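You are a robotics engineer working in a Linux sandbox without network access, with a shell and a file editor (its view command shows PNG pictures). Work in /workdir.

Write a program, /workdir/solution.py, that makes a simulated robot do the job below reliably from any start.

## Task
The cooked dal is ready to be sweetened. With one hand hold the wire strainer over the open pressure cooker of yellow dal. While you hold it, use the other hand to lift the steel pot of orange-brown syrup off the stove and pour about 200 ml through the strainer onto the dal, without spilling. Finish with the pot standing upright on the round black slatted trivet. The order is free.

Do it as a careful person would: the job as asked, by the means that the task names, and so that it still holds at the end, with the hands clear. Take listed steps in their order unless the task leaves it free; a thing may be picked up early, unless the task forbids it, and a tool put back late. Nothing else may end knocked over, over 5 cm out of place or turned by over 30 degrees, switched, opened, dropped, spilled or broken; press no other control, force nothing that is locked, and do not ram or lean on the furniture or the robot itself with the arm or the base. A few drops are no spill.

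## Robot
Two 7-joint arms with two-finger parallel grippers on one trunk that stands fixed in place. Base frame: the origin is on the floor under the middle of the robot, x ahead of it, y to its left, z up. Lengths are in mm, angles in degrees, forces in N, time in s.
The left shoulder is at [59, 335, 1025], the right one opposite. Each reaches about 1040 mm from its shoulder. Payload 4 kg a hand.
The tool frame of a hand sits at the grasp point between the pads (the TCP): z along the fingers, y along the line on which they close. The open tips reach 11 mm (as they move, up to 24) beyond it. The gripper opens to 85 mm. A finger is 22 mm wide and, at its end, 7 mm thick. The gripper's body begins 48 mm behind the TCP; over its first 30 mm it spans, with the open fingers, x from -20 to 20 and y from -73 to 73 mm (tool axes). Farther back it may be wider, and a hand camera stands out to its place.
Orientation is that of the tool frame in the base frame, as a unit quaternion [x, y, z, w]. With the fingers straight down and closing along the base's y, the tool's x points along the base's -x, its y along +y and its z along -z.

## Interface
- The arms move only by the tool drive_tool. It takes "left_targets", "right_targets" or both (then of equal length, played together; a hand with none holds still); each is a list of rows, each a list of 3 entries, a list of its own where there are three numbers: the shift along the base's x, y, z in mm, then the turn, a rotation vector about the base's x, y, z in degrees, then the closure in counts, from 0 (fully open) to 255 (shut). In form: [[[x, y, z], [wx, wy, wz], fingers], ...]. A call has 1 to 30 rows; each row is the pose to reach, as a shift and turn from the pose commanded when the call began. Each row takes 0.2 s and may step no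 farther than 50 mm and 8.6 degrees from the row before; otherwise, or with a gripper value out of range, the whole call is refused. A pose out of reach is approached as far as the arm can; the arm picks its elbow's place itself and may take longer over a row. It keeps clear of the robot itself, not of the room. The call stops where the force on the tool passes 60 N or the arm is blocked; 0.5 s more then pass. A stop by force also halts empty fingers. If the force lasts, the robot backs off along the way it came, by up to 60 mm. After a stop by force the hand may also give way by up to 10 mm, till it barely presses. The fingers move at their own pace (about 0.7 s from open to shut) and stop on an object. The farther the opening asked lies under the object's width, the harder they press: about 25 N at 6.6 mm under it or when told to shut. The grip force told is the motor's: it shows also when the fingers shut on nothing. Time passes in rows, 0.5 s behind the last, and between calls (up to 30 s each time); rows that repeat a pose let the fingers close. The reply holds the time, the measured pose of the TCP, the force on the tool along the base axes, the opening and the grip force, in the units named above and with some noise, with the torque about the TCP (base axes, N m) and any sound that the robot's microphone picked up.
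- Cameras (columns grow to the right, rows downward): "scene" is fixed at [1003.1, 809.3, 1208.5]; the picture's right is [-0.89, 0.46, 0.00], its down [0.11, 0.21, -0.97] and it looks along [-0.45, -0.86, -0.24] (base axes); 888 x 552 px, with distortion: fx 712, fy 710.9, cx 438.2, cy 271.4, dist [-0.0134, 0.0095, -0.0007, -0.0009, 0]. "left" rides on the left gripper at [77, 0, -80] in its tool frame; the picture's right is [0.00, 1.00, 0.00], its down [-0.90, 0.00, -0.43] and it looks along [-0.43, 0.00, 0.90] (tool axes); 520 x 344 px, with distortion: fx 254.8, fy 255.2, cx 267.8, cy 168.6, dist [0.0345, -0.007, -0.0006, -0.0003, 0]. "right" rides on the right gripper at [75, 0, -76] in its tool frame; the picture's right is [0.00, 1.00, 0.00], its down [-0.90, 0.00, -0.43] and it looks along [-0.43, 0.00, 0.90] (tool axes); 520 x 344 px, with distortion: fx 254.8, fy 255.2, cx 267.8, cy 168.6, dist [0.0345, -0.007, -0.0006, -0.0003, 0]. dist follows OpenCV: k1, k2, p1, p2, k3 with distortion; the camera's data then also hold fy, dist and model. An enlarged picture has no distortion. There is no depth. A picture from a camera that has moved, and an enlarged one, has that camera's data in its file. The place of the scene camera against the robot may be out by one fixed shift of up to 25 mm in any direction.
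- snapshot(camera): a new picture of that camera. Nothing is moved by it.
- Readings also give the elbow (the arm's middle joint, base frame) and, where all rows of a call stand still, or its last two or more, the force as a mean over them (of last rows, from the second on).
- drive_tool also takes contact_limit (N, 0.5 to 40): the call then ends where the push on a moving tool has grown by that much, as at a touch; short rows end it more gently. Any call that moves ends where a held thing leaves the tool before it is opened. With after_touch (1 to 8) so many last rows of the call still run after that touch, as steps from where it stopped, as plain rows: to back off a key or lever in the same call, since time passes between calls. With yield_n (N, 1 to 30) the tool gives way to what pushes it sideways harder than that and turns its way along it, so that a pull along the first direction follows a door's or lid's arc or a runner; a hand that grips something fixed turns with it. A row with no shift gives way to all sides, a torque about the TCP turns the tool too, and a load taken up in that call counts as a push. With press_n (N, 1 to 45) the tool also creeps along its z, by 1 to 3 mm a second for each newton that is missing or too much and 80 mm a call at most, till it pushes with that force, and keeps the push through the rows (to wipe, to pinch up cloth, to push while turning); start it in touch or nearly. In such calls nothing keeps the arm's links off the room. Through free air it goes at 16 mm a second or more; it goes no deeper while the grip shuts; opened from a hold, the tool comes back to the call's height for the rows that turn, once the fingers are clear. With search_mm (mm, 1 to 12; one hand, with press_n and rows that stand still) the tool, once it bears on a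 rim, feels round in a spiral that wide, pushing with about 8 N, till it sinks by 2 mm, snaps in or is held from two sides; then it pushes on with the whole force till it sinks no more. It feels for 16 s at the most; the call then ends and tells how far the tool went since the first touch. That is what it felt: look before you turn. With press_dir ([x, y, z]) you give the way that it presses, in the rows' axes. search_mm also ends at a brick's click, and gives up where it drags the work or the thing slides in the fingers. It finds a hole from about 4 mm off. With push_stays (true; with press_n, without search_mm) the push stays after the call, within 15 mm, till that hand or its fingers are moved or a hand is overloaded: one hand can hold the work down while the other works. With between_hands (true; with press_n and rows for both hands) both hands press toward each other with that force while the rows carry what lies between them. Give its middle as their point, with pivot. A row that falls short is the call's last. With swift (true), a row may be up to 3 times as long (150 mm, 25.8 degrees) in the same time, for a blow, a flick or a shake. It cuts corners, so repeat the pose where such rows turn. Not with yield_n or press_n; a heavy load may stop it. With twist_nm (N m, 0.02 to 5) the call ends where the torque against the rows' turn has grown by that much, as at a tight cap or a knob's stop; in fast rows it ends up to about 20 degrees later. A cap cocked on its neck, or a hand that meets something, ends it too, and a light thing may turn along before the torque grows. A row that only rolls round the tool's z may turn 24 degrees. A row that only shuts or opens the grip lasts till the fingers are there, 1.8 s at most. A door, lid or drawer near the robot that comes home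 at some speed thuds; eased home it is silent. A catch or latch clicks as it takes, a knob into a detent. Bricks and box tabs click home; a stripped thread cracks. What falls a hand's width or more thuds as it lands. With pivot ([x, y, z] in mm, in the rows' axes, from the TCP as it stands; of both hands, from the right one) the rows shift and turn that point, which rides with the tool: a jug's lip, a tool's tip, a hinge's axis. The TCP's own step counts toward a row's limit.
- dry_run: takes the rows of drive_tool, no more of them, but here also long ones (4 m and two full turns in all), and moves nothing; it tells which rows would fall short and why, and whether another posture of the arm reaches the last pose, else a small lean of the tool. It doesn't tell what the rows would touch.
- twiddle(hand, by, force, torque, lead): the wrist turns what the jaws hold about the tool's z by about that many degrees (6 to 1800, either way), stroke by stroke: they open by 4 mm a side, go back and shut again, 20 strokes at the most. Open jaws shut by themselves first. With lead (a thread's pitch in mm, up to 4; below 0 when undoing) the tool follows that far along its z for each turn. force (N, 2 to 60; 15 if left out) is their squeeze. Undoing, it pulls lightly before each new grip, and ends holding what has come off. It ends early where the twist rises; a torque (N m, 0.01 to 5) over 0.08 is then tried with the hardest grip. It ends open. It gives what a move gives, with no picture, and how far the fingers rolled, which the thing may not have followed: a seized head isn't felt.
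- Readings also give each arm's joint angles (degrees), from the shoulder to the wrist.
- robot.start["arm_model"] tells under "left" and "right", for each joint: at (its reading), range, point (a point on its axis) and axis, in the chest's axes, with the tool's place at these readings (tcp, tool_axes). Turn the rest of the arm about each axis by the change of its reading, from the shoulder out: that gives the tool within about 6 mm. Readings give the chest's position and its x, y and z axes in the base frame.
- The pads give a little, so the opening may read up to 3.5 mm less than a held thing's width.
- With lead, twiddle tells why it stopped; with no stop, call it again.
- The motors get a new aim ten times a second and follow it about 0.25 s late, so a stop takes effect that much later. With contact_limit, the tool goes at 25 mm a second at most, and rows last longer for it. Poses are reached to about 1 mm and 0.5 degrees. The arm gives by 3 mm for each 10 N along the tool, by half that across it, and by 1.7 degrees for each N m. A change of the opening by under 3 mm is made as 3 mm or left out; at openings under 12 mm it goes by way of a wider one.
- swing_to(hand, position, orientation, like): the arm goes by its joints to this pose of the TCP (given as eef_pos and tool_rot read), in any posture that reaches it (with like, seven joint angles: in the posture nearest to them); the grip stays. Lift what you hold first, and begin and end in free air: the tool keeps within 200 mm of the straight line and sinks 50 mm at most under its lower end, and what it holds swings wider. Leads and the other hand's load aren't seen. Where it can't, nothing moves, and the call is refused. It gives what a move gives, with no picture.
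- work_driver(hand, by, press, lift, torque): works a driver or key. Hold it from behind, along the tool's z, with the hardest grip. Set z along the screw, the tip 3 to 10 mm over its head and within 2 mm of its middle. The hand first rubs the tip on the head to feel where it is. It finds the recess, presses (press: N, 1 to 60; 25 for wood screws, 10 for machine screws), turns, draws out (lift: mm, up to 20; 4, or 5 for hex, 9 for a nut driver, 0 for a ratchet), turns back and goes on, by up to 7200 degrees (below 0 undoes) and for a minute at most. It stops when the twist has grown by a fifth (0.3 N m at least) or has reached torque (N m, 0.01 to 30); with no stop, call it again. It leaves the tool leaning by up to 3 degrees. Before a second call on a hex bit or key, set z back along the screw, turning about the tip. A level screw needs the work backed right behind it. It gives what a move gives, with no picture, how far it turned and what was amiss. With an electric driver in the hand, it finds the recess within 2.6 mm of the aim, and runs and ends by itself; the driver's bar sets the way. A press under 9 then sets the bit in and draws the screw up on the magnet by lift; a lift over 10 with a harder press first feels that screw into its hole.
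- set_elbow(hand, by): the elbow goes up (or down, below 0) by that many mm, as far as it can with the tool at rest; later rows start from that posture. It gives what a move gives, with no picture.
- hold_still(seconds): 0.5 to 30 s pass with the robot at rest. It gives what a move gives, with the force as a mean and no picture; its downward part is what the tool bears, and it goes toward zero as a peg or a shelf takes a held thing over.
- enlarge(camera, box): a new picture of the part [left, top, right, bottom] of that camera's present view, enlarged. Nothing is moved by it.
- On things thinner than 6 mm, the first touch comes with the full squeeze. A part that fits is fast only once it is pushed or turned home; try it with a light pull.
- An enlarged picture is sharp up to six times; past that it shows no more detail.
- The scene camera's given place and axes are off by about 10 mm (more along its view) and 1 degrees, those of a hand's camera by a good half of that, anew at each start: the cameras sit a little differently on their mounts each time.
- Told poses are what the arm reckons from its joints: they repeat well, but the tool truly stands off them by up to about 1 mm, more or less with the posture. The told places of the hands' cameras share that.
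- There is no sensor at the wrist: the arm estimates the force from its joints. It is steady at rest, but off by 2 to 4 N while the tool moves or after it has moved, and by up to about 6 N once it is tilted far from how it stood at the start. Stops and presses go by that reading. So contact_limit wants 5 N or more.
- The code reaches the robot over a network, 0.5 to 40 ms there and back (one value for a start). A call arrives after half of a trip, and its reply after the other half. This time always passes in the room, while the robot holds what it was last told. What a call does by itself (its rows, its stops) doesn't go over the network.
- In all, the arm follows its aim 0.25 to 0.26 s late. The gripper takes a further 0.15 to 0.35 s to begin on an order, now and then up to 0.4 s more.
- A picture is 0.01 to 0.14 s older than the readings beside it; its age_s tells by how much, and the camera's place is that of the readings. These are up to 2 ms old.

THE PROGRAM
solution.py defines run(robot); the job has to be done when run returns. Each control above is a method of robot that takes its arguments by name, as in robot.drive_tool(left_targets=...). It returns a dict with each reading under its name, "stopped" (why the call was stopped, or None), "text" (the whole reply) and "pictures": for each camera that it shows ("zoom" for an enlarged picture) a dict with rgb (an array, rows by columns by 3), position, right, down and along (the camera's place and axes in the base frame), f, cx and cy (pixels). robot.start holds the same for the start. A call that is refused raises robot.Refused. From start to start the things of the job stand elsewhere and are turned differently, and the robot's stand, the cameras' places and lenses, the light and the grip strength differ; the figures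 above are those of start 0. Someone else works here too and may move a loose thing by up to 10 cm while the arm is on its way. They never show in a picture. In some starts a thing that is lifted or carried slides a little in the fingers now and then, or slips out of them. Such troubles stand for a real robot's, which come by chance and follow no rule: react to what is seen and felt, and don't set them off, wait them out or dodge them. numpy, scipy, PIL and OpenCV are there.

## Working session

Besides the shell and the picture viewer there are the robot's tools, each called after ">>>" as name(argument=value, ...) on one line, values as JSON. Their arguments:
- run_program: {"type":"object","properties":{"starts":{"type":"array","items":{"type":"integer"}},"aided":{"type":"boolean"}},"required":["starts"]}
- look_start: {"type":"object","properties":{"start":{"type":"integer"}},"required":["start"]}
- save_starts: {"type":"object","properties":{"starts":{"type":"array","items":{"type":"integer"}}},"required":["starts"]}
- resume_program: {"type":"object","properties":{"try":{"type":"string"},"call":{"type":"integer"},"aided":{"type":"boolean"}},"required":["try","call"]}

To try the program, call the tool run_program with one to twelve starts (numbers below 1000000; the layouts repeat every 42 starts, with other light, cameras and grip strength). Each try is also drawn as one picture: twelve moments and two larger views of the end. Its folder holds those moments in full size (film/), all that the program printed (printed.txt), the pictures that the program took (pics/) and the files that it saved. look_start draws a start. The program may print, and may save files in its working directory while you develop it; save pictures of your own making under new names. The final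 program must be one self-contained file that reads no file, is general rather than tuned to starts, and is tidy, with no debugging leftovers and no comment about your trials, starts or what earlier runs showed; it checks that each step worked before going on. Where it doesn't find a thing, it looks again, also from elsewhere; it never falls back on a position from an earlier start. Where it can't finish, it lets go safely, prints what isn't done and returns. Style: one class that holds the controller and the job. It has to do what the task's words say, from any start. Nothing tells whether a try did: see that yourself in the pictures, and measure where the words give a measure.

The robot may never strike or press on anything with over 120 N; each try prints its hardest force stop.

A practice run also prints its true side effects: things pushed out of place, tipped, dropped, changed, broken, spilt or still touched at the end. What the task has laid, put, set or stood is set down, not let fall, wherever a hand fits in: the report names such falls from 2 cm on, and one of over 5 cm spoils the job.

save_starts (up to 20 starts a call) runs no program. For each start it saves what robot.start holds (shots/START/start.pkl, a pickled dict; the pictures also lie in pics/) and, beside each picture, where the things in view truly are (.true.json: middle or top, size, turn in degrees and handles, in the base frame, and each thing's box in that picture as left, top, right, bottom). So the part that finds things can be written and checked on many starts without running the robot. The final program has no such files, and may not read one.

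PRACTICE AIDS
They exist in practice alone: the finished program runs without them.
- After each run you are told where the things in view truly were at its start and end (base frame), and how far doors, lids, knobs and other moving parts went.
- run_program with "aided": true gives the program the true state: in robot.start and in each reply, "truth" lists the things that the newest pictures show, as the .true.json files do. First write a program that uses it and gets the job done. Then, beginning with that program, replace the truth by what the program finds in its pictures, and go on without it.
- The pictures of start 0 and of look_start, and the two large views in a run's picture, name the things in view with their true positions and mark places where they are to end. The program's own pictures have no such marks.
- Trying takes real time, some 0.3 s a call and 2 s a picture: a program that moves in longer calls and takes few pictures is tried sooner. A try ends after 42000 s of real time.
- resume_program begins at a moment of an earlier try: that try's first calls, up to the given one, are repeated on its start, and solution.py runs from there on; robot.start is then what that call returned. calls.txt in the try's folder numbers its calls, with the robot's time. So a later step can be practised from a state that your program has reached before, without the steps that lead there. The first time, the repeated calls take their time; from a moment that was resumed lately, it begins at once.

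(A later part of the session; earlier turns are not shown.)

View /workdir/dev/m0.png

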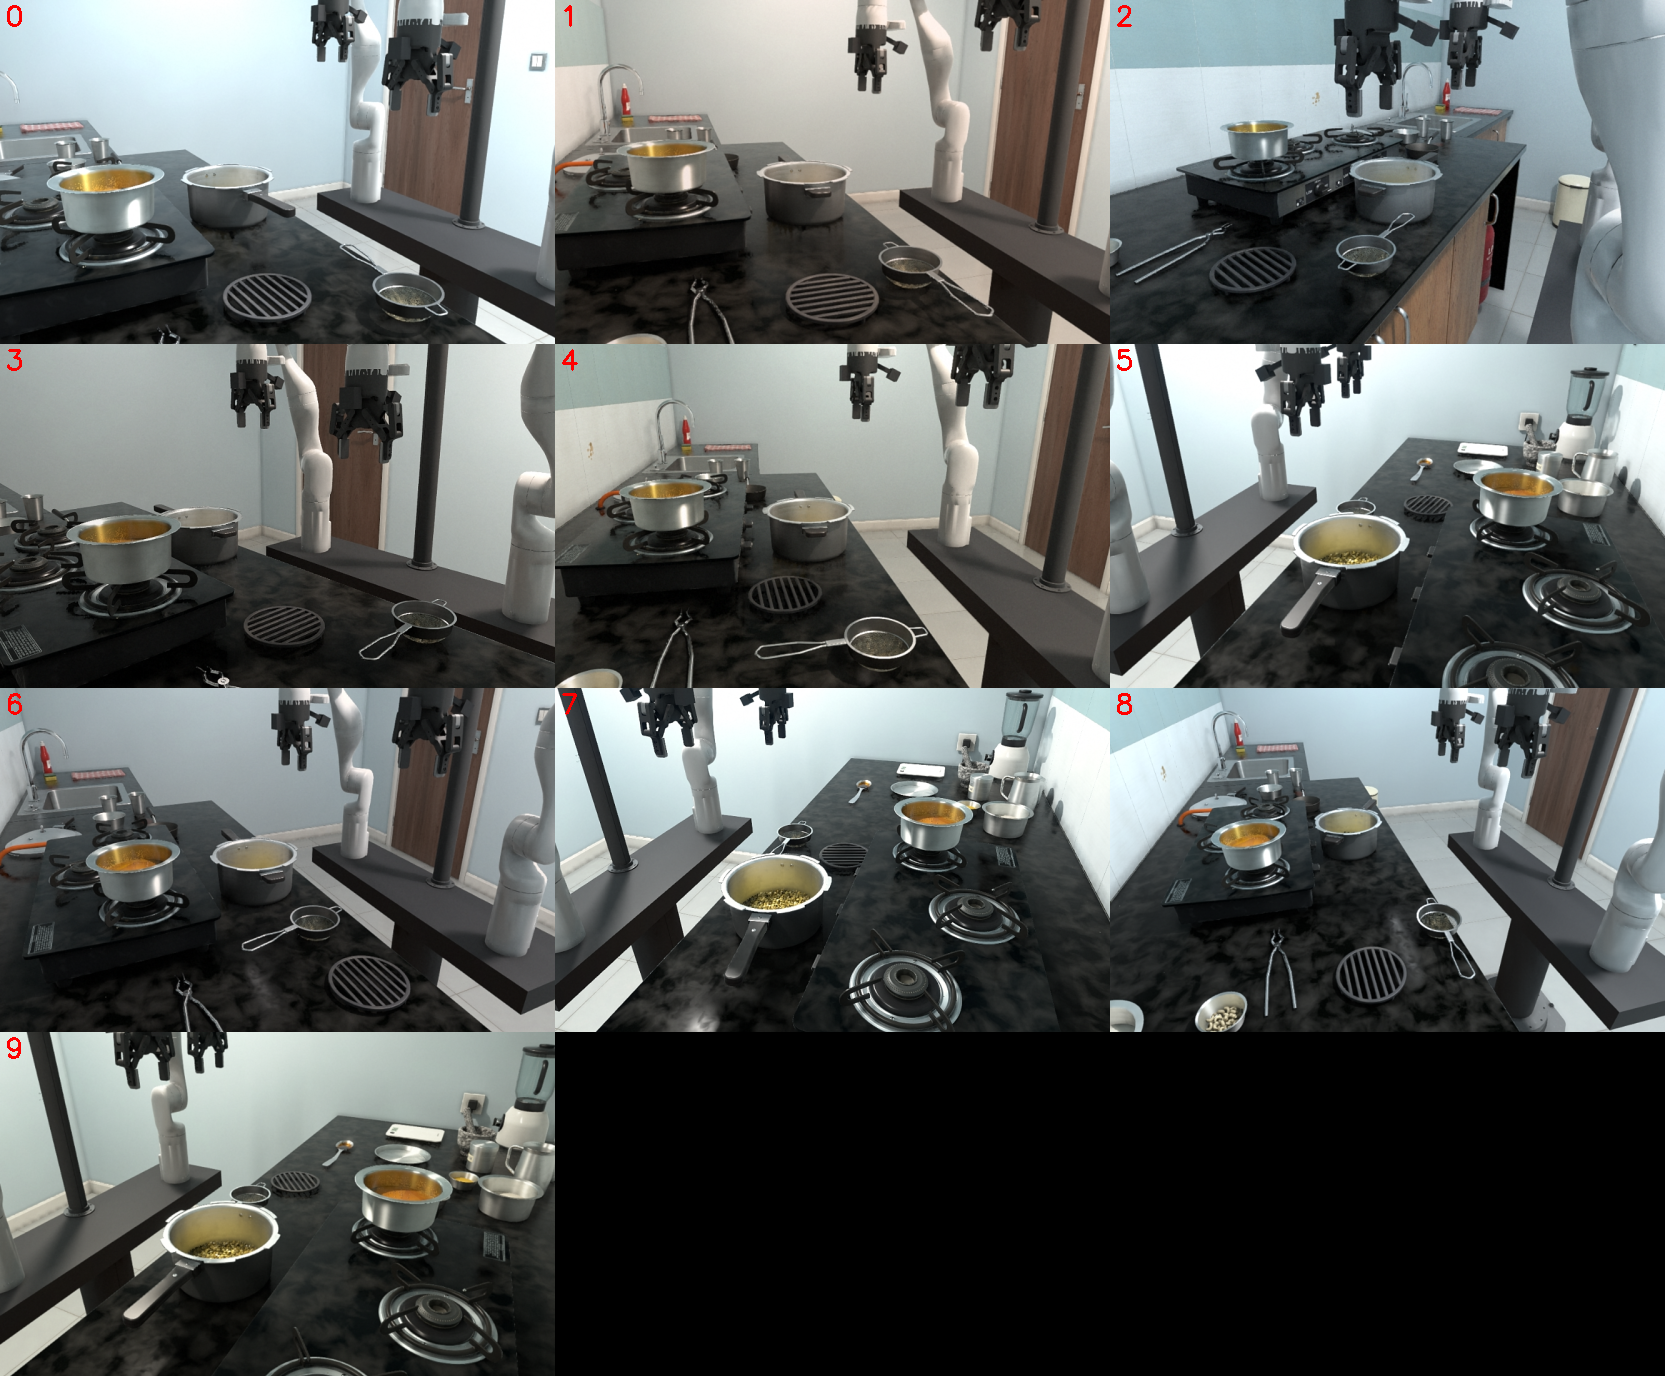

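```bash
cd /workdir; cat > dev/base.py <<'E'
import numpy as np, cv2, pickle, time
from scipy.spatial.transform import Rotation as Rot, Slerp

def tool_rot(heading, pitch, flip=False):
    """Tool z points along heading, pitch degrees below level; camera on top unless flip."""
    h, p = np.radians(heading), np.radians(pitch)
    z = np.array([np.cos(h)*np.cos(p), np.sin(h)*np.cos(p), -np.sin(p)])
    x = np.array([np.cos(h)*np.sin(p), np.sin(h)*np.sin(p), np.cos(p)])
    if flip: x = -x
    return np.column_stack([x, np.cross(z, x), z])

class Dev:
    def __init__(s, robot):
        s.r = robot; s.last = robot.start; s.n = 0
        s.cmd = {h: s.pose(h) for h in ('left','right')}
        s.grip = {h: (0 if s.last[h+'_gripper_width']>83 else 255) for h in ('left','right')}
    def pose(s, h):
        return np.array(s.last[h+'_eef_pos'], float), Rot.from_quat(s.last[h+'_tool_rot']).as_matrix()
    def say(s, h, tag=''):
        L = s.last
        print(tag, 't', L['clock'], 'stop', L['stopped'], L[h+'_eef_pos'], 'F', L[h+'_force'], 'T', L[h+'_wrist_torque'], 'w', L[h+'_gripper_width'], 'g', L[h+'_grasp_force'], 'q', L[h+'_joint angles'])
    def move(s, h, p=None, R=None, grip=None, step=40, turn=7, hold=0, **kw):
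        p0, R0 = s.cmd[h]
        p = p0 if p is None else np.array(p, float); R = R0 if R is None else R
        if grip is not None: s.grip[h] = grip
        rv = Rot.from_matrix(R @ R0.T).as_rotvec(degrees=True)
        n = max(1, int(np.ceil(max(np.linalg.norm(p-p0)/step, np.linalg.norm(rv)/turn))))
        ts = [(i+1)/n for i in range(n)] + [1]*hold
        t0 = 0
        while ts:
            c, ts = ts[:30], ts[30:]
            rows = [[list((t-t0)*(p-p0)), list((t-t0)*rv), s.grip[h]] for t in c]
            s.last = s.r.drive_tool(**{h+'_targets': rows}, **kw); t0 = c[-1]
            if s.last['stopped']:
                print('STOP', s.last['text']); s.cmd[h] = s.pose(h); return False
        s.cmd[h] = (p, R); return True
    def swing(s, h, p, R, like=None):
        kw = {} if like is None else {'like': list(like)}
        s.last = s.r.swing_to(hand=h, position=list(map(float,p)), orientation=list(Rot.from_matrix(R).as_quat()), **kw)
        s.cmd[h] = (np.array(p,float), R)
    def snap(s, cam, name, box=None):
        r = s.r.snapshot(camera=cam) if box is None else s.r.enlarge(camera=cam, box=[int(b) for b in box])
        p = list(r['pictures'].values())[0]
        pickle.dump({'pic': p, 'truth': r.get('truth'), 'last': {k:v for k,v in s.last.items() if k!='pictures'}}, open(f'{name}.pkl','wb'))
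        cv2.imwrite(f'{name}.png', p['rgb'][...,::-1]); return p
    def look_pose(s, target, heading, pitch, dist, flip=False):
        R = tool_rot(heading, pitch, flip)
        cam = np.array(target,float) - dist * (R @ np.array([-0.43,0,0.903]))
        return cam - R @ np.array([76,0,-78.]), R
    def thing(s, name):
        return [t for t in s.r.start['truth'] if t['name']==name][0]
E
cat > dev/e1.py <<'E'
def run(robot):
    d = Dev(robot)
    print(robot.start['truth'])
    print([m for m in dir(robot) if not m.startswith('_')])
    d.snap('scene','scene_pot',[60,240,290,400])
    d.snap('scene','scene_str',[530,380,730,530])
    d.move('right',[352,-131,1230])
    print(d.last.keys(), d.last['pictures'].keys()); print(d.last['text'])
    pot=np.array([919,50,990.])
    for i,(hd,pi,dist) in enumerate([(25,30,300),(25,5,300),(25,-15,300)]):
        p,R=d.look_pose(pot,hd,pi,dist)
        try:
            d.swing('right',p,R)
        except robot.Refused as e:
            print('refused',e); continue
        d.say('right')
        d.snap('right',f'pot{i}'); d.snap('right',f'potz{i}',[150,70,390,230])
    print(d.last['text'])
    d.move('left',[400,260,960])
    d.say('left')
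    d.snap('left','str0'); d.snap('left','str0z',[100,60,440,280])
    d.snap('scene','scene1')
E
cat dev/base.py dev/e1.py > solution.py
```

```text
(no output)
```

>>> run_program(starts=[0], aided=true)

```text
start 0: the program ran to its end; ended at 13 s after 14 calls; force stops 0; side effects: none; picture: runs/003_start0/film.png
truly, at the start (base frame, mm): wire strainer middle [507.0, 272.0, 824.0], turned -95.0 degrees; steel pot middle [919.0, 50.0, 982.0], turned -90.0 degrees; pressure cooker middle [585.0, -170.0, 858.0], turned 97.0 degrees; trivet middle [695.0, 188.0, 808.0], turned -85.0 degrees
truly, at the end (base frame, mm): wire strainer middle [507.0, 272.0, 824.0], turned -95.0 degrees; steel pot middle [919.0, 50.0, 982.0], turned -90.0 degrees; pressure cooker middle [585.0, -170.0, 858.0], turned 97.0 degrees; trivet middle [695.0, 188.0, 808.0], turned -85.0 degrees; burner head middle [919.0, 50.0, 918.0], turned -90.0 degrees; pan support middle [921.0, 47.0, 924.0], turned -90.0 degrees; burner head middle [1025.0, -175.0, 918.0], turned -90.0 degrees; pan support middle [1025.0, -176.0, 924.0], turned -90.0 degrees; pan support middle [919.0, -400.0, 924.0], turned -90.0 degrees; pot tongs middle [864.0, 317.0, 805.0], turned -82.0 degrees; tongs arm middle [883.0, 305.0, 807.0], turned to 9.0 degrees (shut 0.0, open 32.0)
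truly, parts that move: left burner knob turns from 0 (shut) to 170 (open) degrees: 0 at the start, 0 to 0 on the way, 0 at the end; rear burner knob turns from 0 (shut) to 170 (open) degrees: 0 at the start, 0 to 0 on the way, 0 at the end; right burner knob turns from 0 (shut) to 170 (open) degrees: 0 at the start, 0 to 0 on the way, 0 at the end; tongs arm turns from 0 (shut) to 32 (open) degrees: 9 at the start, 9 to 9 on the way, 9 at the end
808.0], 'size': [153.0, 153.0, 15.0], 'yaw': -85.0, 'tilt': 0, 'foot_top_z': [800.0, 815.0]}]
['Refused', 'start']
dict_keys(['stopped', 'text', 'clock', 'left_eef_pos', 'left_tool_rot', 'left_force', 'left_wrist_torque', 'left_gripper_width', 'left_grasp_force', 'left_joint angles', 'left_elbow', 'right_eef_pos', 'right_tool_rot', 'right_force', 'right_wrist_torque', 'right_gripper_width', 'right_grasp_force', 'right_joint angles', 'right_elbow', "right joints allow a turn about the tool's z of", 'chest position', 'chest axes', 'truth', 'pictures']) dict_keys([])
clock: 1.4
left_eef_pos: [409.7, 209.0, 1124.9]
left_tool_rot: [0.0, 1.0, 0.0, 0.0]
left_force: [-0.3, 0.2, -0.2]
left_wrist_torque: [-0.04, -0.06, -0.02]
left_gripper_width: 85.3
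left_grasp_force: 0.0
left_joint angles: [-7.7, 9.8, -32.5, 82.8, 5.2, 88.9, 155.5]
left_elbow: [127.0, 345.0, 1440.3]
right_eef_pos: [352.1, -131.1, 1229.9]
right_tool_rot: [0.0, 1.0, 0.0, 0.0]
right_force: [0.8, -0.5, 1.5]
right_wrist_torque: [0.05, 0.09, -0.03]
right_gripper_width: 85.3
right_grasp_force: 0.0
right_joint angles: [30.8, 7.6, -4.1, 64.4, 0.6, 108.1, 145.3]
right_elbow: [110.0, -306.2, 1441.9]
right joints allow a turn about the tool's z of: [320.0, -30.0]
chest position: [-0.1, -0.1, 1024.8]
chest axes: [[1.0, 0.0, 0.0], [0.0, 1.0, 0.0], [0.0, 0.0, 1.0]]
 t 7.4 stop None [791.4, -8.8, 1132.0] F [-0.3, -5.3, 1.5] T [0.3, 0.29, 0.55] w 85.3 g 0.0 q [35.6, 33.8, 22.3, 74.4, -47.7, 17.6, 39.8]
 t 11.7 stop None [749.2, -29.2, 1059.7] F [-0.8, -5.8, 3.8] T [-0.03, 0.67, 0.58] w 85.3 g 0.1 q [18.8, 40.1, -5.3, 106.3, 2.4, -51.2, 1.9]
refused it found no way there; nothing moved
clock: 11.7
left_eef_pos: [409.7, 209.0, 1124.9]
left_tool_rot: [0.0, 1.0, 0.0, 0.0]
left_force: [-0.7, 0.3, 0.0]
left_wrist_torque: [-0.06, -0.1, -0.03]
left_gripper_width: 85.3
left_grasp_force: 0.0
left_joint angles: [-7.7, 9.8, -32.5, 82.8, 5.2, 88.9, 155.5]
left_elbow: [127.0, 345.0, 1440.3]
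right_eef_pos: [749.2, -29.2, 1059.7]
right_tool_rot: [0.72, 0.159, 0.659, -0.147]
right_force: [-0.8, -5.8, 3.8]
right_wrist_torque: [-0.03, 0.67, 0.58]
right_gripper_width: 85.3
right_grasp_force: 0.1
right_joint angles: [18.8, 40.1, -5.3, 106.3, 2.4, -51.2, 1.9]
right_elbow: [318.0, -248.1, 1347.0]
chest position: [-0.1, -0.1, 1024.8]
chest axes: [[1.0, 0.0, 0.0], [0.0, 1.0, 0.0], [0.0, 0.0, 1.0]]
 t 13.3 stop None [400.0, 260.7, 960.3] F [-1.0, -0.3, 0.3] T [0.11, -0.05, -0.07] w 85.3 g 0.0 q [-13.1, 13.4, -29.4, 110.3, 7.6, 58.3, 160.3]
```

```bash
cd /workdir/runs/003_start0; ls . pics; cat calls.txt; python3 -c "
import cv2
for n in ['scene_pot','pot0','potz0','potz1','str0z']: print(cv2.imread(n+'.png').shape)"
```

```text
.:
calls.txt
film
film.png
pics
pot0.pkl
pot0.png
pot1.pkl
pot1.png
potz0.pkl
potz0.png
potz1.pkl
potz1.png
printed.txt
scene1.pkl
scene1.png
scene_pot.pkl
scene_pot.png
scene_str.pkl
scene_str.png
solution.py
str0.pkl
str0.png
str0z.pkl
str0z.png

pics:
000_left.json
000_left.png
000_right.json
000_right.png
000_scene.json
000_scene.png
001_zoom.json
001_zoom.png
002_zoom.json
002_zoom.png
006_right.json
006_right.png
007_zoom.json
007_zoom.png
009_right.json
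009_right.png
010_zoom.json
010_zoom.png
014_left.json
014_left.png
015_zoom.json
015_zoom.png
016_scene.json
016_scene.png
1 0.0 s enlarge
2 0.1 s enlarge
3 1.4 s drive_tool
4 7.4 s swing_to
5 7.4 s snapshot
6 7.5 s enlarge
7 11.7 s swing_to
8 11.7 s snapshot
9 11.8 s enlarge
10 13.3 s drive_tool
11 13.3 s snapshot
12 13.4 s enlarge
13 13.4 s snapshot
(549, 888, 3)
(344, 520, 3)
(347, 520, 3)
(347, 520, 3)
(347, 520, 3)
```

View /workdir/runs/003_start0/scene_pot.png

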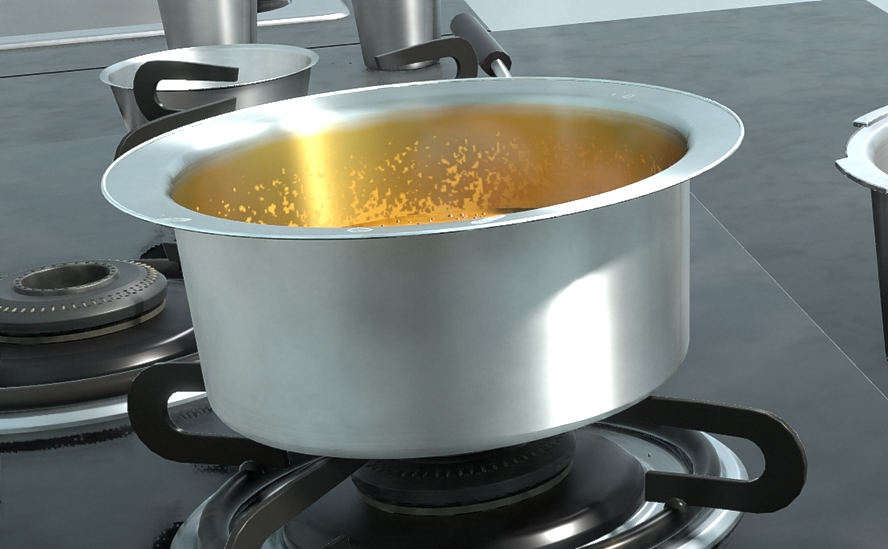

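View /workdir/runs/003_start0/potz0.png

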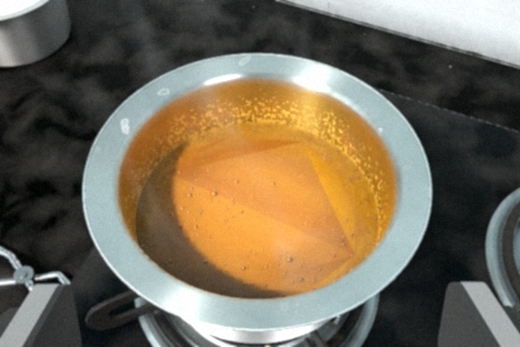

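View /workdir/runs/003_start0/str0z.png

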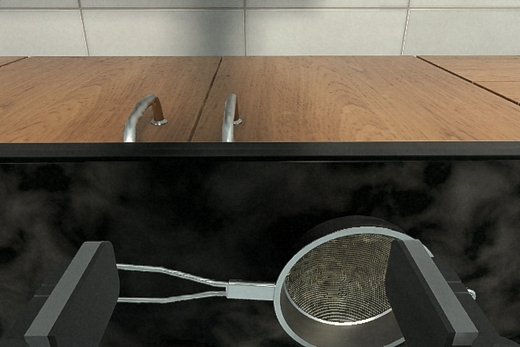

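View /workdir/runs/003_start0/scene_str.png

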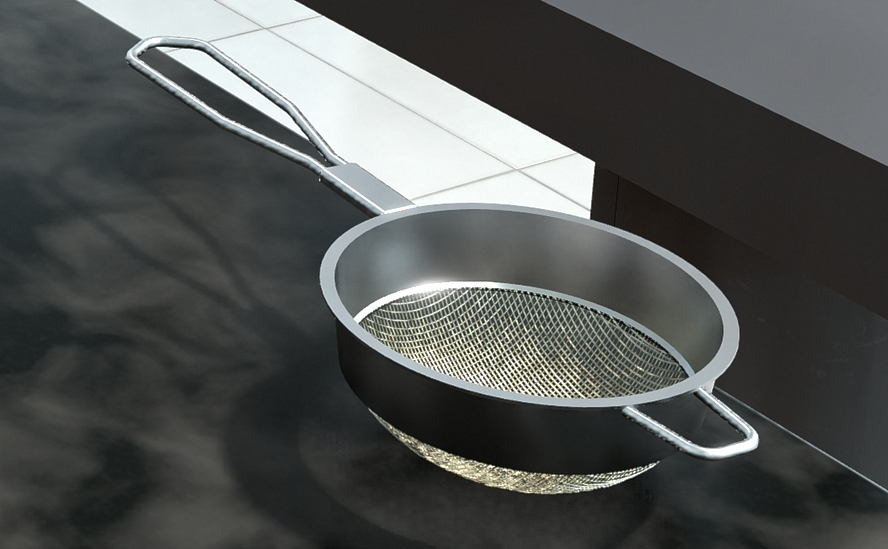

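```bash
cd /workdir; cat > dev/cam.py <<'E'
import numpy as np, cv2, pickle
def KD(p):
    K=np.array([[p['f'],0,p['cx']],[0,p.get('fy',p['f']),p['cy']],[0,0,1.]])
    return K,np.array(p.get('dist',np.zeros(5)),float)
def proj(p,P):
    P=np.atleast_2d(np.array(P,float)); K,D=KD(p)
    A=np.array([p['right'],p['down'],p['along']]); c=(P-p['position'])@A.T
    return cv2.projectPoints(c,np.zeros(3),np.zeros(3),K,D)[0][:,0]
def ray(p,uv):
    K,D=KD(p); n=cv2.undistortPoints(np.atleast_2d(np.array(uv,float))[:,None],K,D)[:,0]
    A=np.array([p['right'],p['down'],p['along']]); return np.c_[n,np.ones(len(n))]@A
def onz(p,uv,z):
    r=ray(p,uv); return p['position']+r*((z-p['position'][2])/r[:,2:3])
def ortho(p,c,half,z,res=0.5):
    n=int(2*half/res); g=(np.arange(n)-n/2+.5)*res
    X,Y=np.meshgrid(c[0]-g,c[1]-g,indexing='ij')
    uv=proj(p,np.c_[X.ravel(),Y.ravel(),np.full(X.size,z)]).astype(np.float32).reshape(n,n,2)
    return cv2.remap(p['rgb'],uv[...,0],uv[...,1],cv2.INTER_CUBIC)
def load(f): return pickle.load(open(f,'rb'))['pic']
def circle(c,r,z,n=72):
    a=np.linspace(0,2*np.pi,n,endpoint=False); return np.c_[c[0]+r*np.cos(a),c[1]+r*np.sin(a),np.full(n,z)]
E
cat > dev/a1.py <<'E'
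import sys; sys.path.insert(0,'dev')
from cam import *
from scipy.optimize import least_squares
D='runs/003_start0/'
p=load(D+'potz0.pkl'); print({k:v for k,v in p.items() if k!='rgb'})
p1=load(D+'potz1.pkl')
o=[]
for q in (p,p1):
    im=cv2.resize(q['rgb'],None,fx=2,fy=2,interpolation=cv2.INTER_CUBIC)
    for r,z,col in[(90,1019,(255,0,0)),(72,1017,(0,255,0)),(70,965,(0,0,255))]:
        for u in proj(q,circle((919,50),r,z)): cv2.circle(im,tuple(int(x) for x in (u+.5)*2),1,col,-1)
    o.append(im)
cv2.imwrite('dev/o.png',np.vstack(o)[...,::-1])
s=load(D+'str0.pkl'); 
im=ortho(s,(507,272),150,847,0.4); cv2.imwrite('dev/o2.png',im[...,::-1])
E
python3 dev/a1.py
```

```text
{'position': array([ 765.4,  -22.5, 1234.4]), 'right': array([ 0.4225, -0.9063,  0.0032]), 'down': array([-0.7449, -0.3493, -0.5685]), 'along': array([ 0.5163,  0.2378, -0.8228]), 'f': 555.1, 'cx': 255.1, 'cy': 213.1, 'age_s': 0.033}
```

View /workdir/dev/o.png

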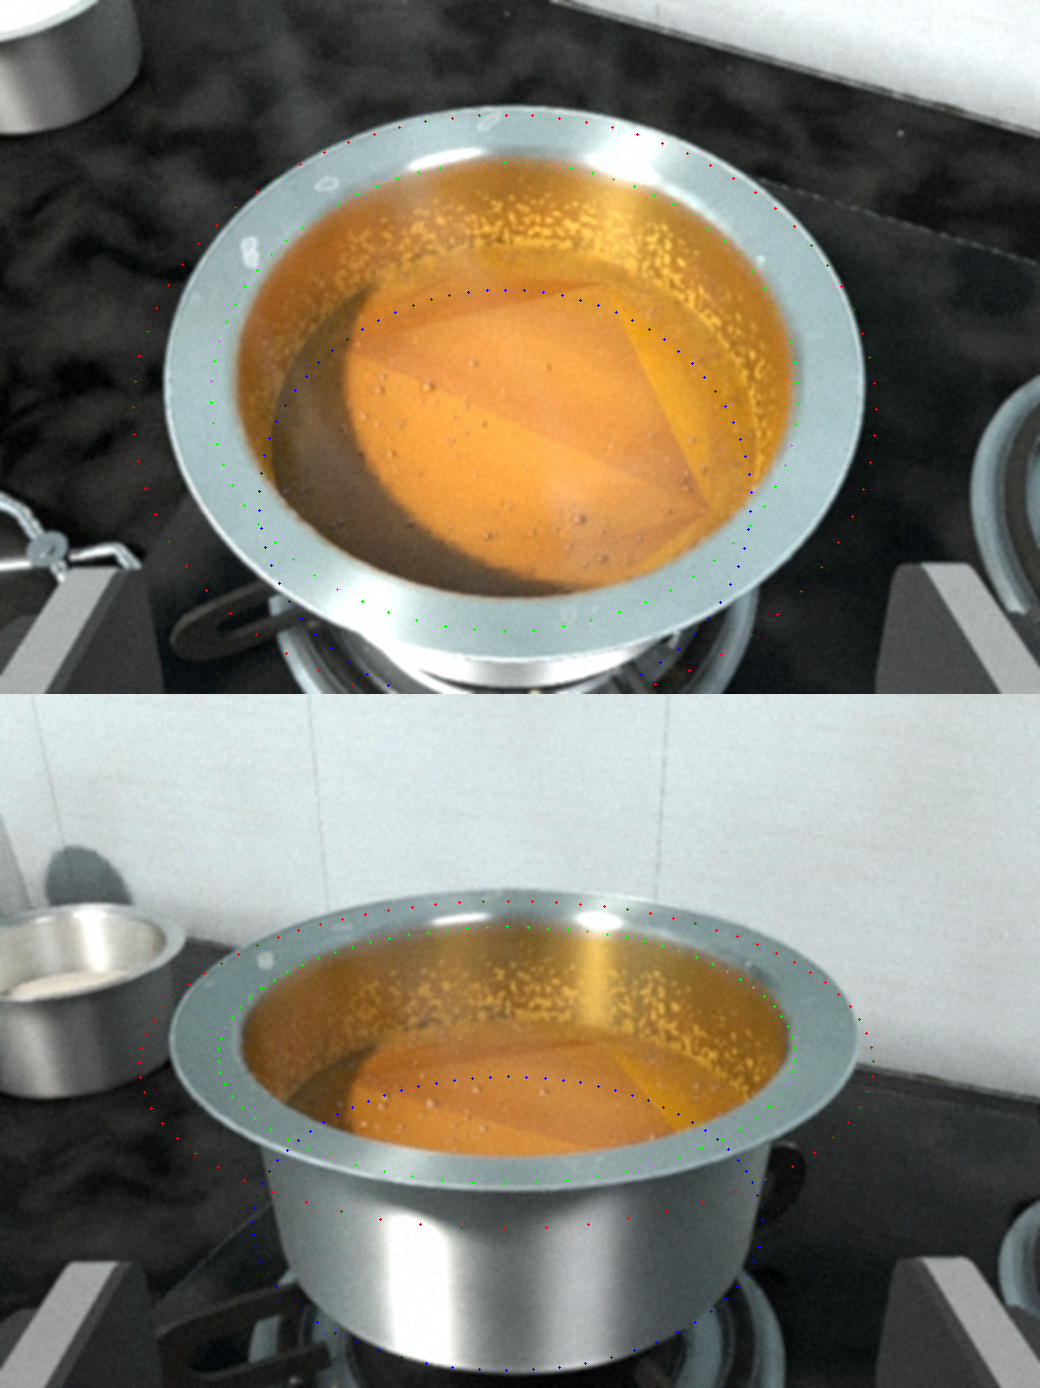

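```bash
cd /workdir; cat > dev/a2.py <<'E'
import sys; sys.path.insert(0,'dev')
from cam import *
from scipy.optimize import least_squares
from scipy.ndimage import map_coordinates
D='runs/003_start0/'
def refine(q,ell,w=4):
    # ell: points roughly on the edge, closed curve
    g=cv2.GaussianBlur(q['rgb'].astype(np.float32),(0,0),0.8)[...,2]
    t=np.roll(ell,-1,0)-np.roll(ell,1,0); t/=np.linalg.norm(t,axis=1)[:,None]; n=np.c_[t[:,1],-t[:,0]]
    if np.mean(np.sum(n*(ell-ell.mean(0)),1))<0: n=-n
    s=np.arange(-w,w+.01,.25); P=ell[:,None]+s[None,:,None]*n[:,None]
    v=map_coordinates(g,[P[...,1],P[...,0]],order=1); d=-np.gradient(v,axis=1)
    k=d.argmax(1); return P[np.arange(len(P)),k], d.max(1)
def ell(pts):
    (cx,cy),(a,b),an=cv2.fitEllipse(np.array(pts,np.float32)); t=np.linspace(0,2*np.pi,90,endpoint=False); an=np.radians(an)
    return np.c_[cx+a/2*np.cos(t)*np.cos(an)-b/2*np.sin(t)*np.sin(an),cy+a/2*np.cos(t)*np.sin(an)+b/2*np.sin(t)*np.cos(an)]
V={'potz0':np.array([(165,380),(510,104),(865,385),(510,661),(260,178),(770,185),(275,580),(760,575)])/2,
'potz1':(np.array([(170,1040),(515,888),(858,1040),(515,1191),(265,1148),(770,1143),(300,918),(730,918)])-[0,694])/2,
'scene_pot':np.array([(101,186),(744,130),(540,76),(300,239),(200,122),(690,182),(175,228),(680,90)])}
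E={}
for n,pts in V.items():
    q=load(D+n+'.pkl'); e,s=refine(q,ell(pts)); e=e[s>np.percentile(s,30)]; E[n]=(q,e)
    for R in (90,85,):
        f=lambda x:np.linalg.norm(onz(q,e,x[2])[:,:2]-x[:2],axis=1)-R
        r=least_squares(f,[919,50,1019],loss='soft_l1',f_scale=.3); print(n,R,r.x.round(1),np.median(abs(r.fun)))
f=lambda x:np.concatenate([np.linalg.norm(onz(q,e,x[2])[:,:2]-x[:2],axis=1)-x[3] for n,(q,e) in E.items() if n!='scene_pot'])
r=least_squares(f,[919,50,1019,88],loss='soft_l1',f_scale=.3); print(r.x.round(1),np.median(abs(r.fun)))
for n in ('potz0','potz1','str0'):
    d=pickle.load(open(D+n+'.pkl','rb')); h='left' if n=='str0' else 'right'
    from scipy.spatial.transform import Rotation as Rot
    R=Rot.from_quat(d['last'][h+'_tool_rot']).as_matrix(); print(R.T@(d['pic']['position']-d['last'][h+'_eef_pos']), R.T@d['pic']['along'],R.T@d['pic']['right'])
E
python3 dev/a2.py
```

```text
potz0 90 [ 932.8   53.9 1010.5] 0.21075396409317193
potz0 85 [ 923.5   49.6 1023. ] 0.19981266738703596
potz1 90 [ 934.6   55.5 1016.4] 0.25443801400027155
potz1 85 [ 920.9   49.  1023.3] 0.23845396091557802
scene_pot 90 [ 919.5   74.4 1026.2] 1.0005960077742344
scene_pot 85 [ 924.2  115.3 1036.3] 0.9386585947879382
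[ 924.8   50.6 1021.    86. ] 0.25930858032623405
[ 74.1033133    1.74630822 -76.51862104] [-4.29574298e-01  4.04496674e-05  9.03094841e-01] [2.15603852e-04 9.99948065e-01 4.18785546e-05]
[ 74.36637838   1.71342546 -76.56726416] [-0.42986419 -0.00158607  0.9029091 ] [-4.52781443e-04  1.00003095e+00  1.48009426e-03]
[ 77.55865032   0.39551281 -79.64583686] [-0.43040749  0.00114713  0.90263965] [ 3.00395199e-04  1.00000220e+00 -1.19740181e-03]
```

```bash
cd /workdir; cat > dev/a3.py <<'E'
exec(open('dev/a2.py').read().split("f=lambda x:np.concatenate")[0])
q,e=E['potz1']; q=dict(q); q['position']=q['position']-np.array([15.6,5.5,-2.6])
q0=dict(E['potz0'][0]); q0['position']=q0['position']-np.array([13.8,3.9,-8.5])
q=load(D+'potz1.pkl'); q['position']=q['position']-np.array([15.6,5.5,-2.6])
def sil(q,uv):
    r=ray(q,uv); o=q['position']-[919,50,0]
    t=-(r[:,:2]@o[:2])/np.sum(r[:,:2]**2,1); P=o+r*t[:,None]; return np.c_[np.linalg.norm(P[:,:2],axis=1),P[:,2]].round(1)
print(sil(q,(np.array([(263,1150),(275,1205),(287,1260),(770,1145),(760,1200),(750,1255)])-[0,694])/2-.25))
qs=load(D+'scene_pot.pkl'); qs['position']=qs['position']-np.array([.5,24.4,7.2])
print(sil(qs,[(176,232),(190,310),(205,395),(691,185),(690,270),(688,345)]))
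o=[]
for q_ in (q0,q):
    im=cv2.resize(q_['rgb'],None,fx=2,fy=2,interpolation=cv2.INTER_CUBIC)
    for r,z,col in[(90,1019,(255,0,0)),(70,1013,(0,255,0)),(70,980,(0,0,255))]:
        for u in proj(q_,circle((919,50),r,z)): cv2.circle(im,tuple(int(x) for x in (u+.5)*2),1,col,-1)
    o.append(im[80:,100:940])
cv2.imwrite('dev/o.png',np.vstack(o)[...,::-1])
E
python3 dev/a3.py
cat > dev/e2.py <<'E'
def grip_rot(heading, pitch, side):
    R = tool_rot(heading, pitch)
    return R @ Rot.from_euler('z', 90*side, degrees=True).as_matrix()
def grip_pose(c, top, heading, phi, side, extra=0):
    f=np.radians(phi); h=np.radians(heading); out=-np.array([np.cos(h),np.sin(h),0]); up=np.array([0,0,1.])
    u=-np.cos(f)*out-np.sin(f)*up; n=-np.sin(f)*out+np.cos(f)*up
    E=np.array([c[0],c[1],top-1])+90*out
    d=18.5/np.cos(f)
    w=18.5*np.sin(f)-4*np.cos(f)+1.5
    return E+u*(d-24+extra)+n*w/2, grip_rot(heading,phi,side), u
def run(robot):
    d = Dev(robot)
    c=d.thing('steel pot')['centre']
    first=True
    for phi in (55,45,30):
        p,R,u=grip_pose(c,1019,25,phi,1)
        if first: d.swing('right',p-80*u,R); first=False
        else: d.move('right',p-80*u,R)
        d.move('right',grip=90,hold=3); d.say('right','pre')
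        d.move('right',p,step=15,hold=3); d.say('right','at')
        d.move('right',grip=255,hold=6); d.say('right','shut')
        box=[40,160,340,390]
        d.snap('scene',f's{phi}a',box); d.snap('right',f'r{phi}a')
        d.move('right',p+[0,0,25],step=4,hold=6); d.say('right','lift')
        d.snap('scene',f's{phi}b',box); r=d.snap('right',f'r{phi}b')
        d.last=robot.hold_still(seconds=5); d.say('right','held')
        r=robot.snapshot(camera='scene'); print([t for t in r['truth'] if t['name']=='steel pot'])
        d.move('right',p,step=4,hold=3); d.say('right','down')
        d.move('right',grip=90,hold=6)
        d.move('right',p-80*u,step=15,hold=3); d.say('right','back')
        r=robot.snapshot(camera='scene'); t=[t for t in r['truth'] if t['name']=='steel pot'][0]; print(t); c=t['centre']
E
cat dev/base.py dev/e2.py > solution.py
```

```text
potz0 90 [ 932.8   53.9 1010.5] 0.21075396409317193
potz0 85 [ 923.5   49.6 1023. ] 0.19981266738703596
potz1 90 [ 934.6   55.5 1016.4] 0.25443801400027155
potz1 85 [ 920.9   49.  1023.3] 0.23845396091557802
scene_pot 90 [ 919.5   74.4 1026.2] 1.0005960077742344
scene_pot 85 [ 924.2  115.3 1036.3] 0.9386585947879382
[[ 70.2 983.5]
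 [ 69.  964.9]
 [ 67.7 945.1]
 [ 71.9 985.3]
 [ 71.2 967.1]
 [ 70.5 947.7]]
[[  70.7 1002.8]
 [  69.5  979.4]
 [  68.3  953.5]
 [  71.4 1002.2]
 [  69.4  975.4]
 [  67.3  951.4]]
```

View /workdir/dev/o.png

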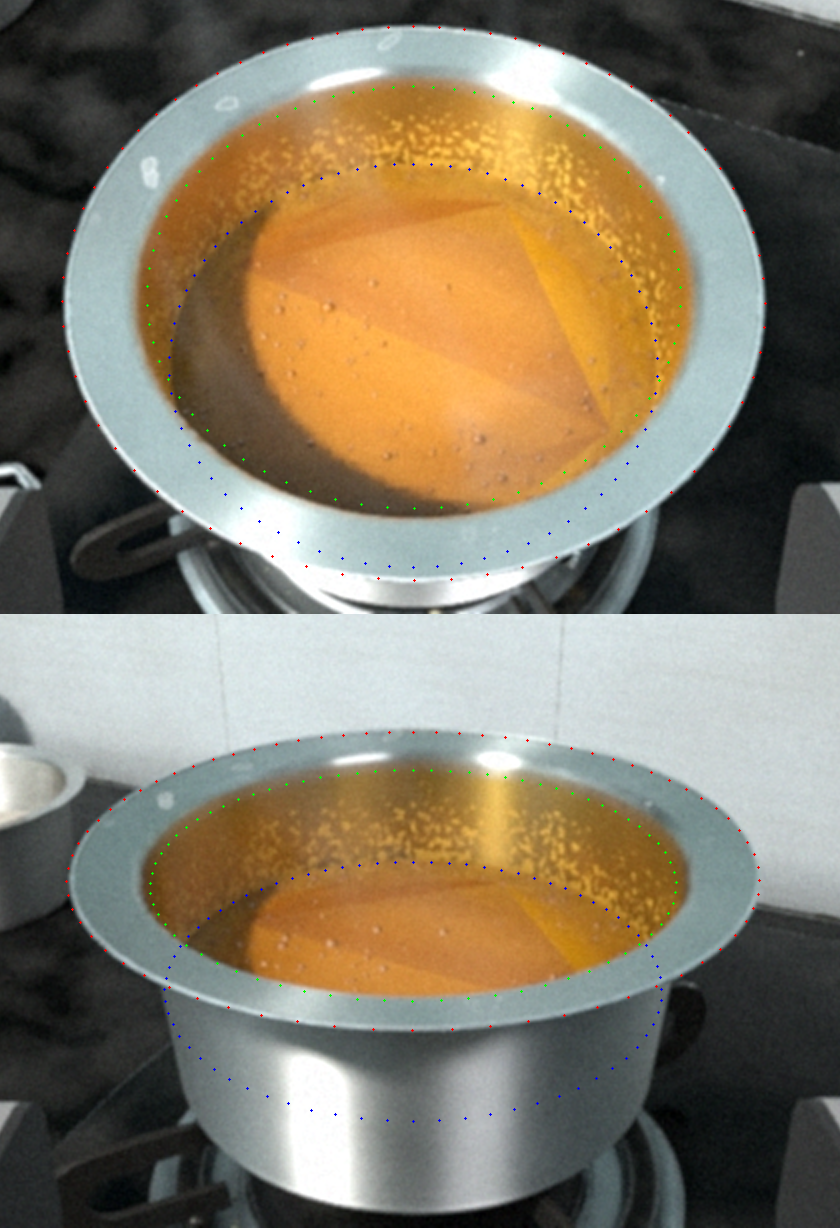

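>>> run_program(starts=[0], aided=true)

```text
start 0: the program ran to its end; ended at 88 s after 45 calls; force stops 0; side effects: none; picture: runs/004_start0/film.png
truly, at the start (base frame, mm): wire strainer middle [507.0, 272.0, 824.0], turned -95.0 degrees; steel pot middle [919.0, 50.0, 982.0], turned -90.0 degrees; pressure cooker middle [585.0, -170.0, 858.0], turned 97.0 degrees; trivet middle [695.0, 188.0, 808.0], turned -85.0 degrees
truly, at the end (base frame, mm): wire strainer middle [507.0, 272.0, 824.0], turned -95.0 degrees; steel pot middle [924.0, 61.0, 982.0], turned -84.0 degrees; pressure cooker middle [585.0, -170.0, 858.0], turned 97.0 degrees; trivet middle [695.0, 188.0, 808.0], turned -85.0 degrees; left burner knob middle [770.0, -10.0, 855.0], turned to 0.0 degrees (shut 0.0, open 170.0); burner head middle [919.0, 50.0, 918.0], turned -90.0 degrees; pan support middle [920.0, 49.0, 924.0], turned -87.0 degrees; rear burner knob middle [770.0, -175.0, 855.0], turned to 0.0 degrees (shut 0.0, open 170.0); burner head middle [1025.0, -175.0, 918.0], turned -90.0 degrees; pan support middle [1025.0, -176.0, 924.0], turned -90.0 degrees; pot tongs middle [864.0, 317.0, 805.0], turned -82.0 degrees; tongs arm middle [883.0, 305.0, 807.0], turned to 9.0 degrees (shut 0.0, open 32.0); pan support middle [919.0, -400.0, 924.0], turned -90.0 degrees
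truly, parts that move: left burner knob turns from 0 (shut) to 170 (open) degrees: 0 at the start, 0 to 0 on the way, 0 at the end; rear burner knob turns from 0 (shut) to 170 (open) degrees: 0 at the start, 0 to 0 on the way, 0 at the end; right burner knob turns from 0 (shut) to 170 (open) degrees: 0 at the start, 0 to 0 on the way, 0 at the end; tongs arm turns from 0 (shut) to 32 (open) degrees: 9 at the start, 9 to 9 on the way, 9 at the end
 54.3 g 0.0 q [36.8, 41.4, 29.9, 60.4, -35.2, 39.6, -67.7]
at t 42.9 stop None [842.6, 15.8, 1020.8] F [-0.8, -1.7, 1.9] T [0.3, 0.24, 0.11] w 54.3 g 0.1 q [33.8, 52.1, 28.7, 49.3, -36.8, 39.4, -69.8]
shut t 45.4 stop None [842.4, 15.0, 1021.3] F [-1.5, -2.5, 3.2] T [0.12, 0.37, 0.09] w 12.7 g 25.0 q [33.8, 52.1, 28.8, 49.3, -36.7, 39.6, -69.9]
lift t 48.6 stop None [843.4, 15.1, 1046.2] F [0.7, -4.6, -0.8] T [0.51, 0.32, 0.19] w 10.4 g 24.8 q [33.6, 51.5, 29.9, 46.0, -35.8, 43.1, -71.9]
held t 54.3 stop None [843.3, 15.1, 1046.1] F [0.7, -4.7, -0.7] T [0.49, 0.3, 0.16] w 10.4 g 24.9 q [33.7, 51.5, 29.9, 46.0, -35.8, 43.0, -71.9]
[{'name': 'steel pot', 'centre': [915.0, 53.0, 991.0], 'size': [180.0, 180.0, 74.0], 'yaw': -85.0, 'tilt': 10, 'foot_top_z': [936.0, 1046.0]}]
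down t 56.9 stop None [841.9, 17.0, 1023.3] F [-2.5, -2.4, 4.7] T [0.39, -0.06, 0.48] w 12.7 g 24.8 q [33.8, 51.6, 28.0, 50.3, -36.7, 38.2, -68.9]
back t 62.6 stop None [790.9, -8.8, 1077.3] F [-0.1, -1.8, 1.0] T [0.24, 0.22, 0.11] w 55.1 g 0.0 q [36.4, 41.2, 29.0, 60.4, -34.3, 39.5, -67.9]
{'name': 'steel pot', 'centre': [921.0, 56.0, 982.0], 'size': [180.0, 180.0, 74.0], 'yaw': -86.0, 'tilt': 0, 'foot_top_z': [945.0, 1019.0]}
pre t 66.1 stop None [776.4, -11.3, 1061.6] F [-0.1, -4.8, 4.0] T [0.24, 0.54, 0.49] w 55.1 g 0.1 q [23.0, 35.0, -0.5, 84.0, -48.5, 1.7, -40.4]
at t 69.2 stop None [839.0, 18.1, 1022.6] F [-1.8, -3.9, 3.2] T [0.22, 0.36, 0.28] w 55.1 g 0.0 q [26.5, 46.1, 6.0, 70.2, -49.3, 5.9, -43.2]
shut t 71.9 stop None [839.0, 17.7, 1022.9] F [-3.2, -6.0, 2.6] T [0.38, 0.16, 0.23] w 8.8 g 25.0 q [26.3, 46.0, 5.4, 70.5, -49.3, 5.2, -42.9]
lift t 75.2 stop None [839.2, 16.3, 1055.5] F [-2.6, -5.2, 3.8] T [0.45, 0.12, 0.1] w 4.4 g 22.8 q [26.6, 43.9, 6.5, 70.0, -49.5, 6.3, -43.6]
held t 80.8 stop None [839.1, 16.5, 1054.0] F [-2.3, -5.1, 3.4] T [0.45, 0.05, 0.08] w 4.4 g 22.5 q [26.7, 44.0, 6.4, 70.1, -49.5, 6.2, -43.5]
[{'name': 'steel pot', 'centre': [916.0, 55.0, 994.0], 'size': [180.0, 180.0, 74.0], 'yaw': -84.0, 'tilt': 13, 'foot_top_z': [933.0, 1056.0]}]
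down t 83.4 stop None [838.0, 18.4, 1026.7] F [-2.6, -3.8, 7.6] T [0.17, 0.51, 0.36] w 7.5 g 24.8 q [22.6, 45.8, -1.6, 71.8, -48.5, 1.1, -39.9]
back t 88.3 stop None [776.0, -11.3, 1062.8] F [-1.1, -4.7, 2.6] T [0.25, 0.42, 0.38] w 54.9 g 0.0 q [14.2, 36.1, -14.9, 86.5, -44.8, -7.3, -38.2]
{'name': 'steel pot', 'centre': [924.0, 61.0, 982.0], 'size': [180.0, 180.0, 74.0], 'yaw': -84.0, 'tilt': 0, 'foot_top_z': [945.0, 1019.0]}
```

```bash
cd /workdir/runs/004_start0; head -12 printed.txt; python3 -c "
import cv2,numpy as np
rows=[]
for p in (55,45,30):
    a=[cv2.resize(cv2.imread(f's{p}{k}.png'),(450,344),interpolation=cv2.INTER_AREA) for k in 'ab']+[cv2.imread(f'r{p}b.png')]
    rows.append(np.hstack(a))
cv2.imwrite('/workdir/dev/o.png',np.vstack(rows))"
```

```text
pre t 14.0 stop None [805.4, -3.0, 1081.2] F [0.3, -4.0, 2.2] T [0.4, 0.38, 0.23] w 55.1 g 0.1 q [30.5, 51.3, 28.2, 32.2, -27.8, 65.0, -79.9]
at t 16.3 stop None [847.0, 16.6, 1015.5] F [-1.6, -1.7, 0.9] T [0.15, 0.08, -0.02] w 55.1 g 0.1 q [27.6, 62.3, 27.5, 19.8, -28.7, 65.2, -82.9]
shut t 19.6 stop None [846.3, 16.1, 1015.5] F [-1.8, -1.4, 2.5] T [0.04, 0.27, -0.07] w 14.8 g 24.6 q [27.3, 62.8, 27.6, 18.3, -28.7, 66.5, -83.4]
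lift t 22.8 stop None [846.7, 16.0, 1018.4] F [-0.6, -3.0, -3.8] T [0.21, 0.47, 0.12] w 14.8 g 24.7 q [24.3, 67.8, 27.8, 4.3, -28.7, 75.2, -87.4]
held t 28.5 stop None [846.7, 16.0, 1018.4] F [-0.3, -2.8, -4.1] T [0.19, 0.49, 0.09] w 14.8 g 24.7 q [24.3, 67.8, 27.8, 4.3, -28.7, 75.2, -87.4]
[{'name': 'steel pot', 'centre': [918.0, 51.0, 983.0], 'size': [180.0, 180.0, 74.0], 'yaw': -89.0, 'tilt': 1, 'foot_top_z': [944.0, 1022.0]}]
down t 31.0 stop None [846.7, 15.8, 1016.0] F [-0.8, -2.2, 0.1] T [-0.01, 0.38, 0.01] w 14.8 g 25.0 q [27.1, 63.0, 27.3, 17.7, -28.2, 66.8, -83.6]
back t 36.7 stop None [805.4, -2.9, 1080.9] F [0.0, -2.7, -0.3] T [0.34, 0.08, 0.06] w 54.3 g 0.0 q [30.5, 50.9, 27.1, 33.0, -26.5, 64.1, -80.1]
{'name': 'steel pot', 'centre': [919.0, 51.0, 982.0], 'size': [180.0, 180.0, 74.0], 'yaw': -89.0, 'tilt': 0, 'foot_top_z': [945.0, 1019.0]}
pre t 40.5 stop None [791.6, -8.7, 1077.6] F [-1.7, -6.1, 1.9] T [0.54, 0.1, 0.5] w 54.3 g 0.0 q [36.8, 41.4, 29.9, 60.4, -35.2, 39.6, -67.7]
at t 42.9 stop None [842.6, 15.8, 1020.8] F [-0.8, -1.7, 1.9] T [0.3, 0.24, 0.11] w 54.3 g 0.1 q [33.8, 52.1, 28.7, 49.3, -36.8, 39.4, -69.8]
shut t 45.4 stop None [842.4, 15.0, 1021.3] F [-1.5, -2.5, 3.2] T [0.12, 0.37, 0.09] w 12.7 g 25.0 q [33.8, 52.1, 28.8, 49.3, -36.7, 39.6, -69.9]
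```

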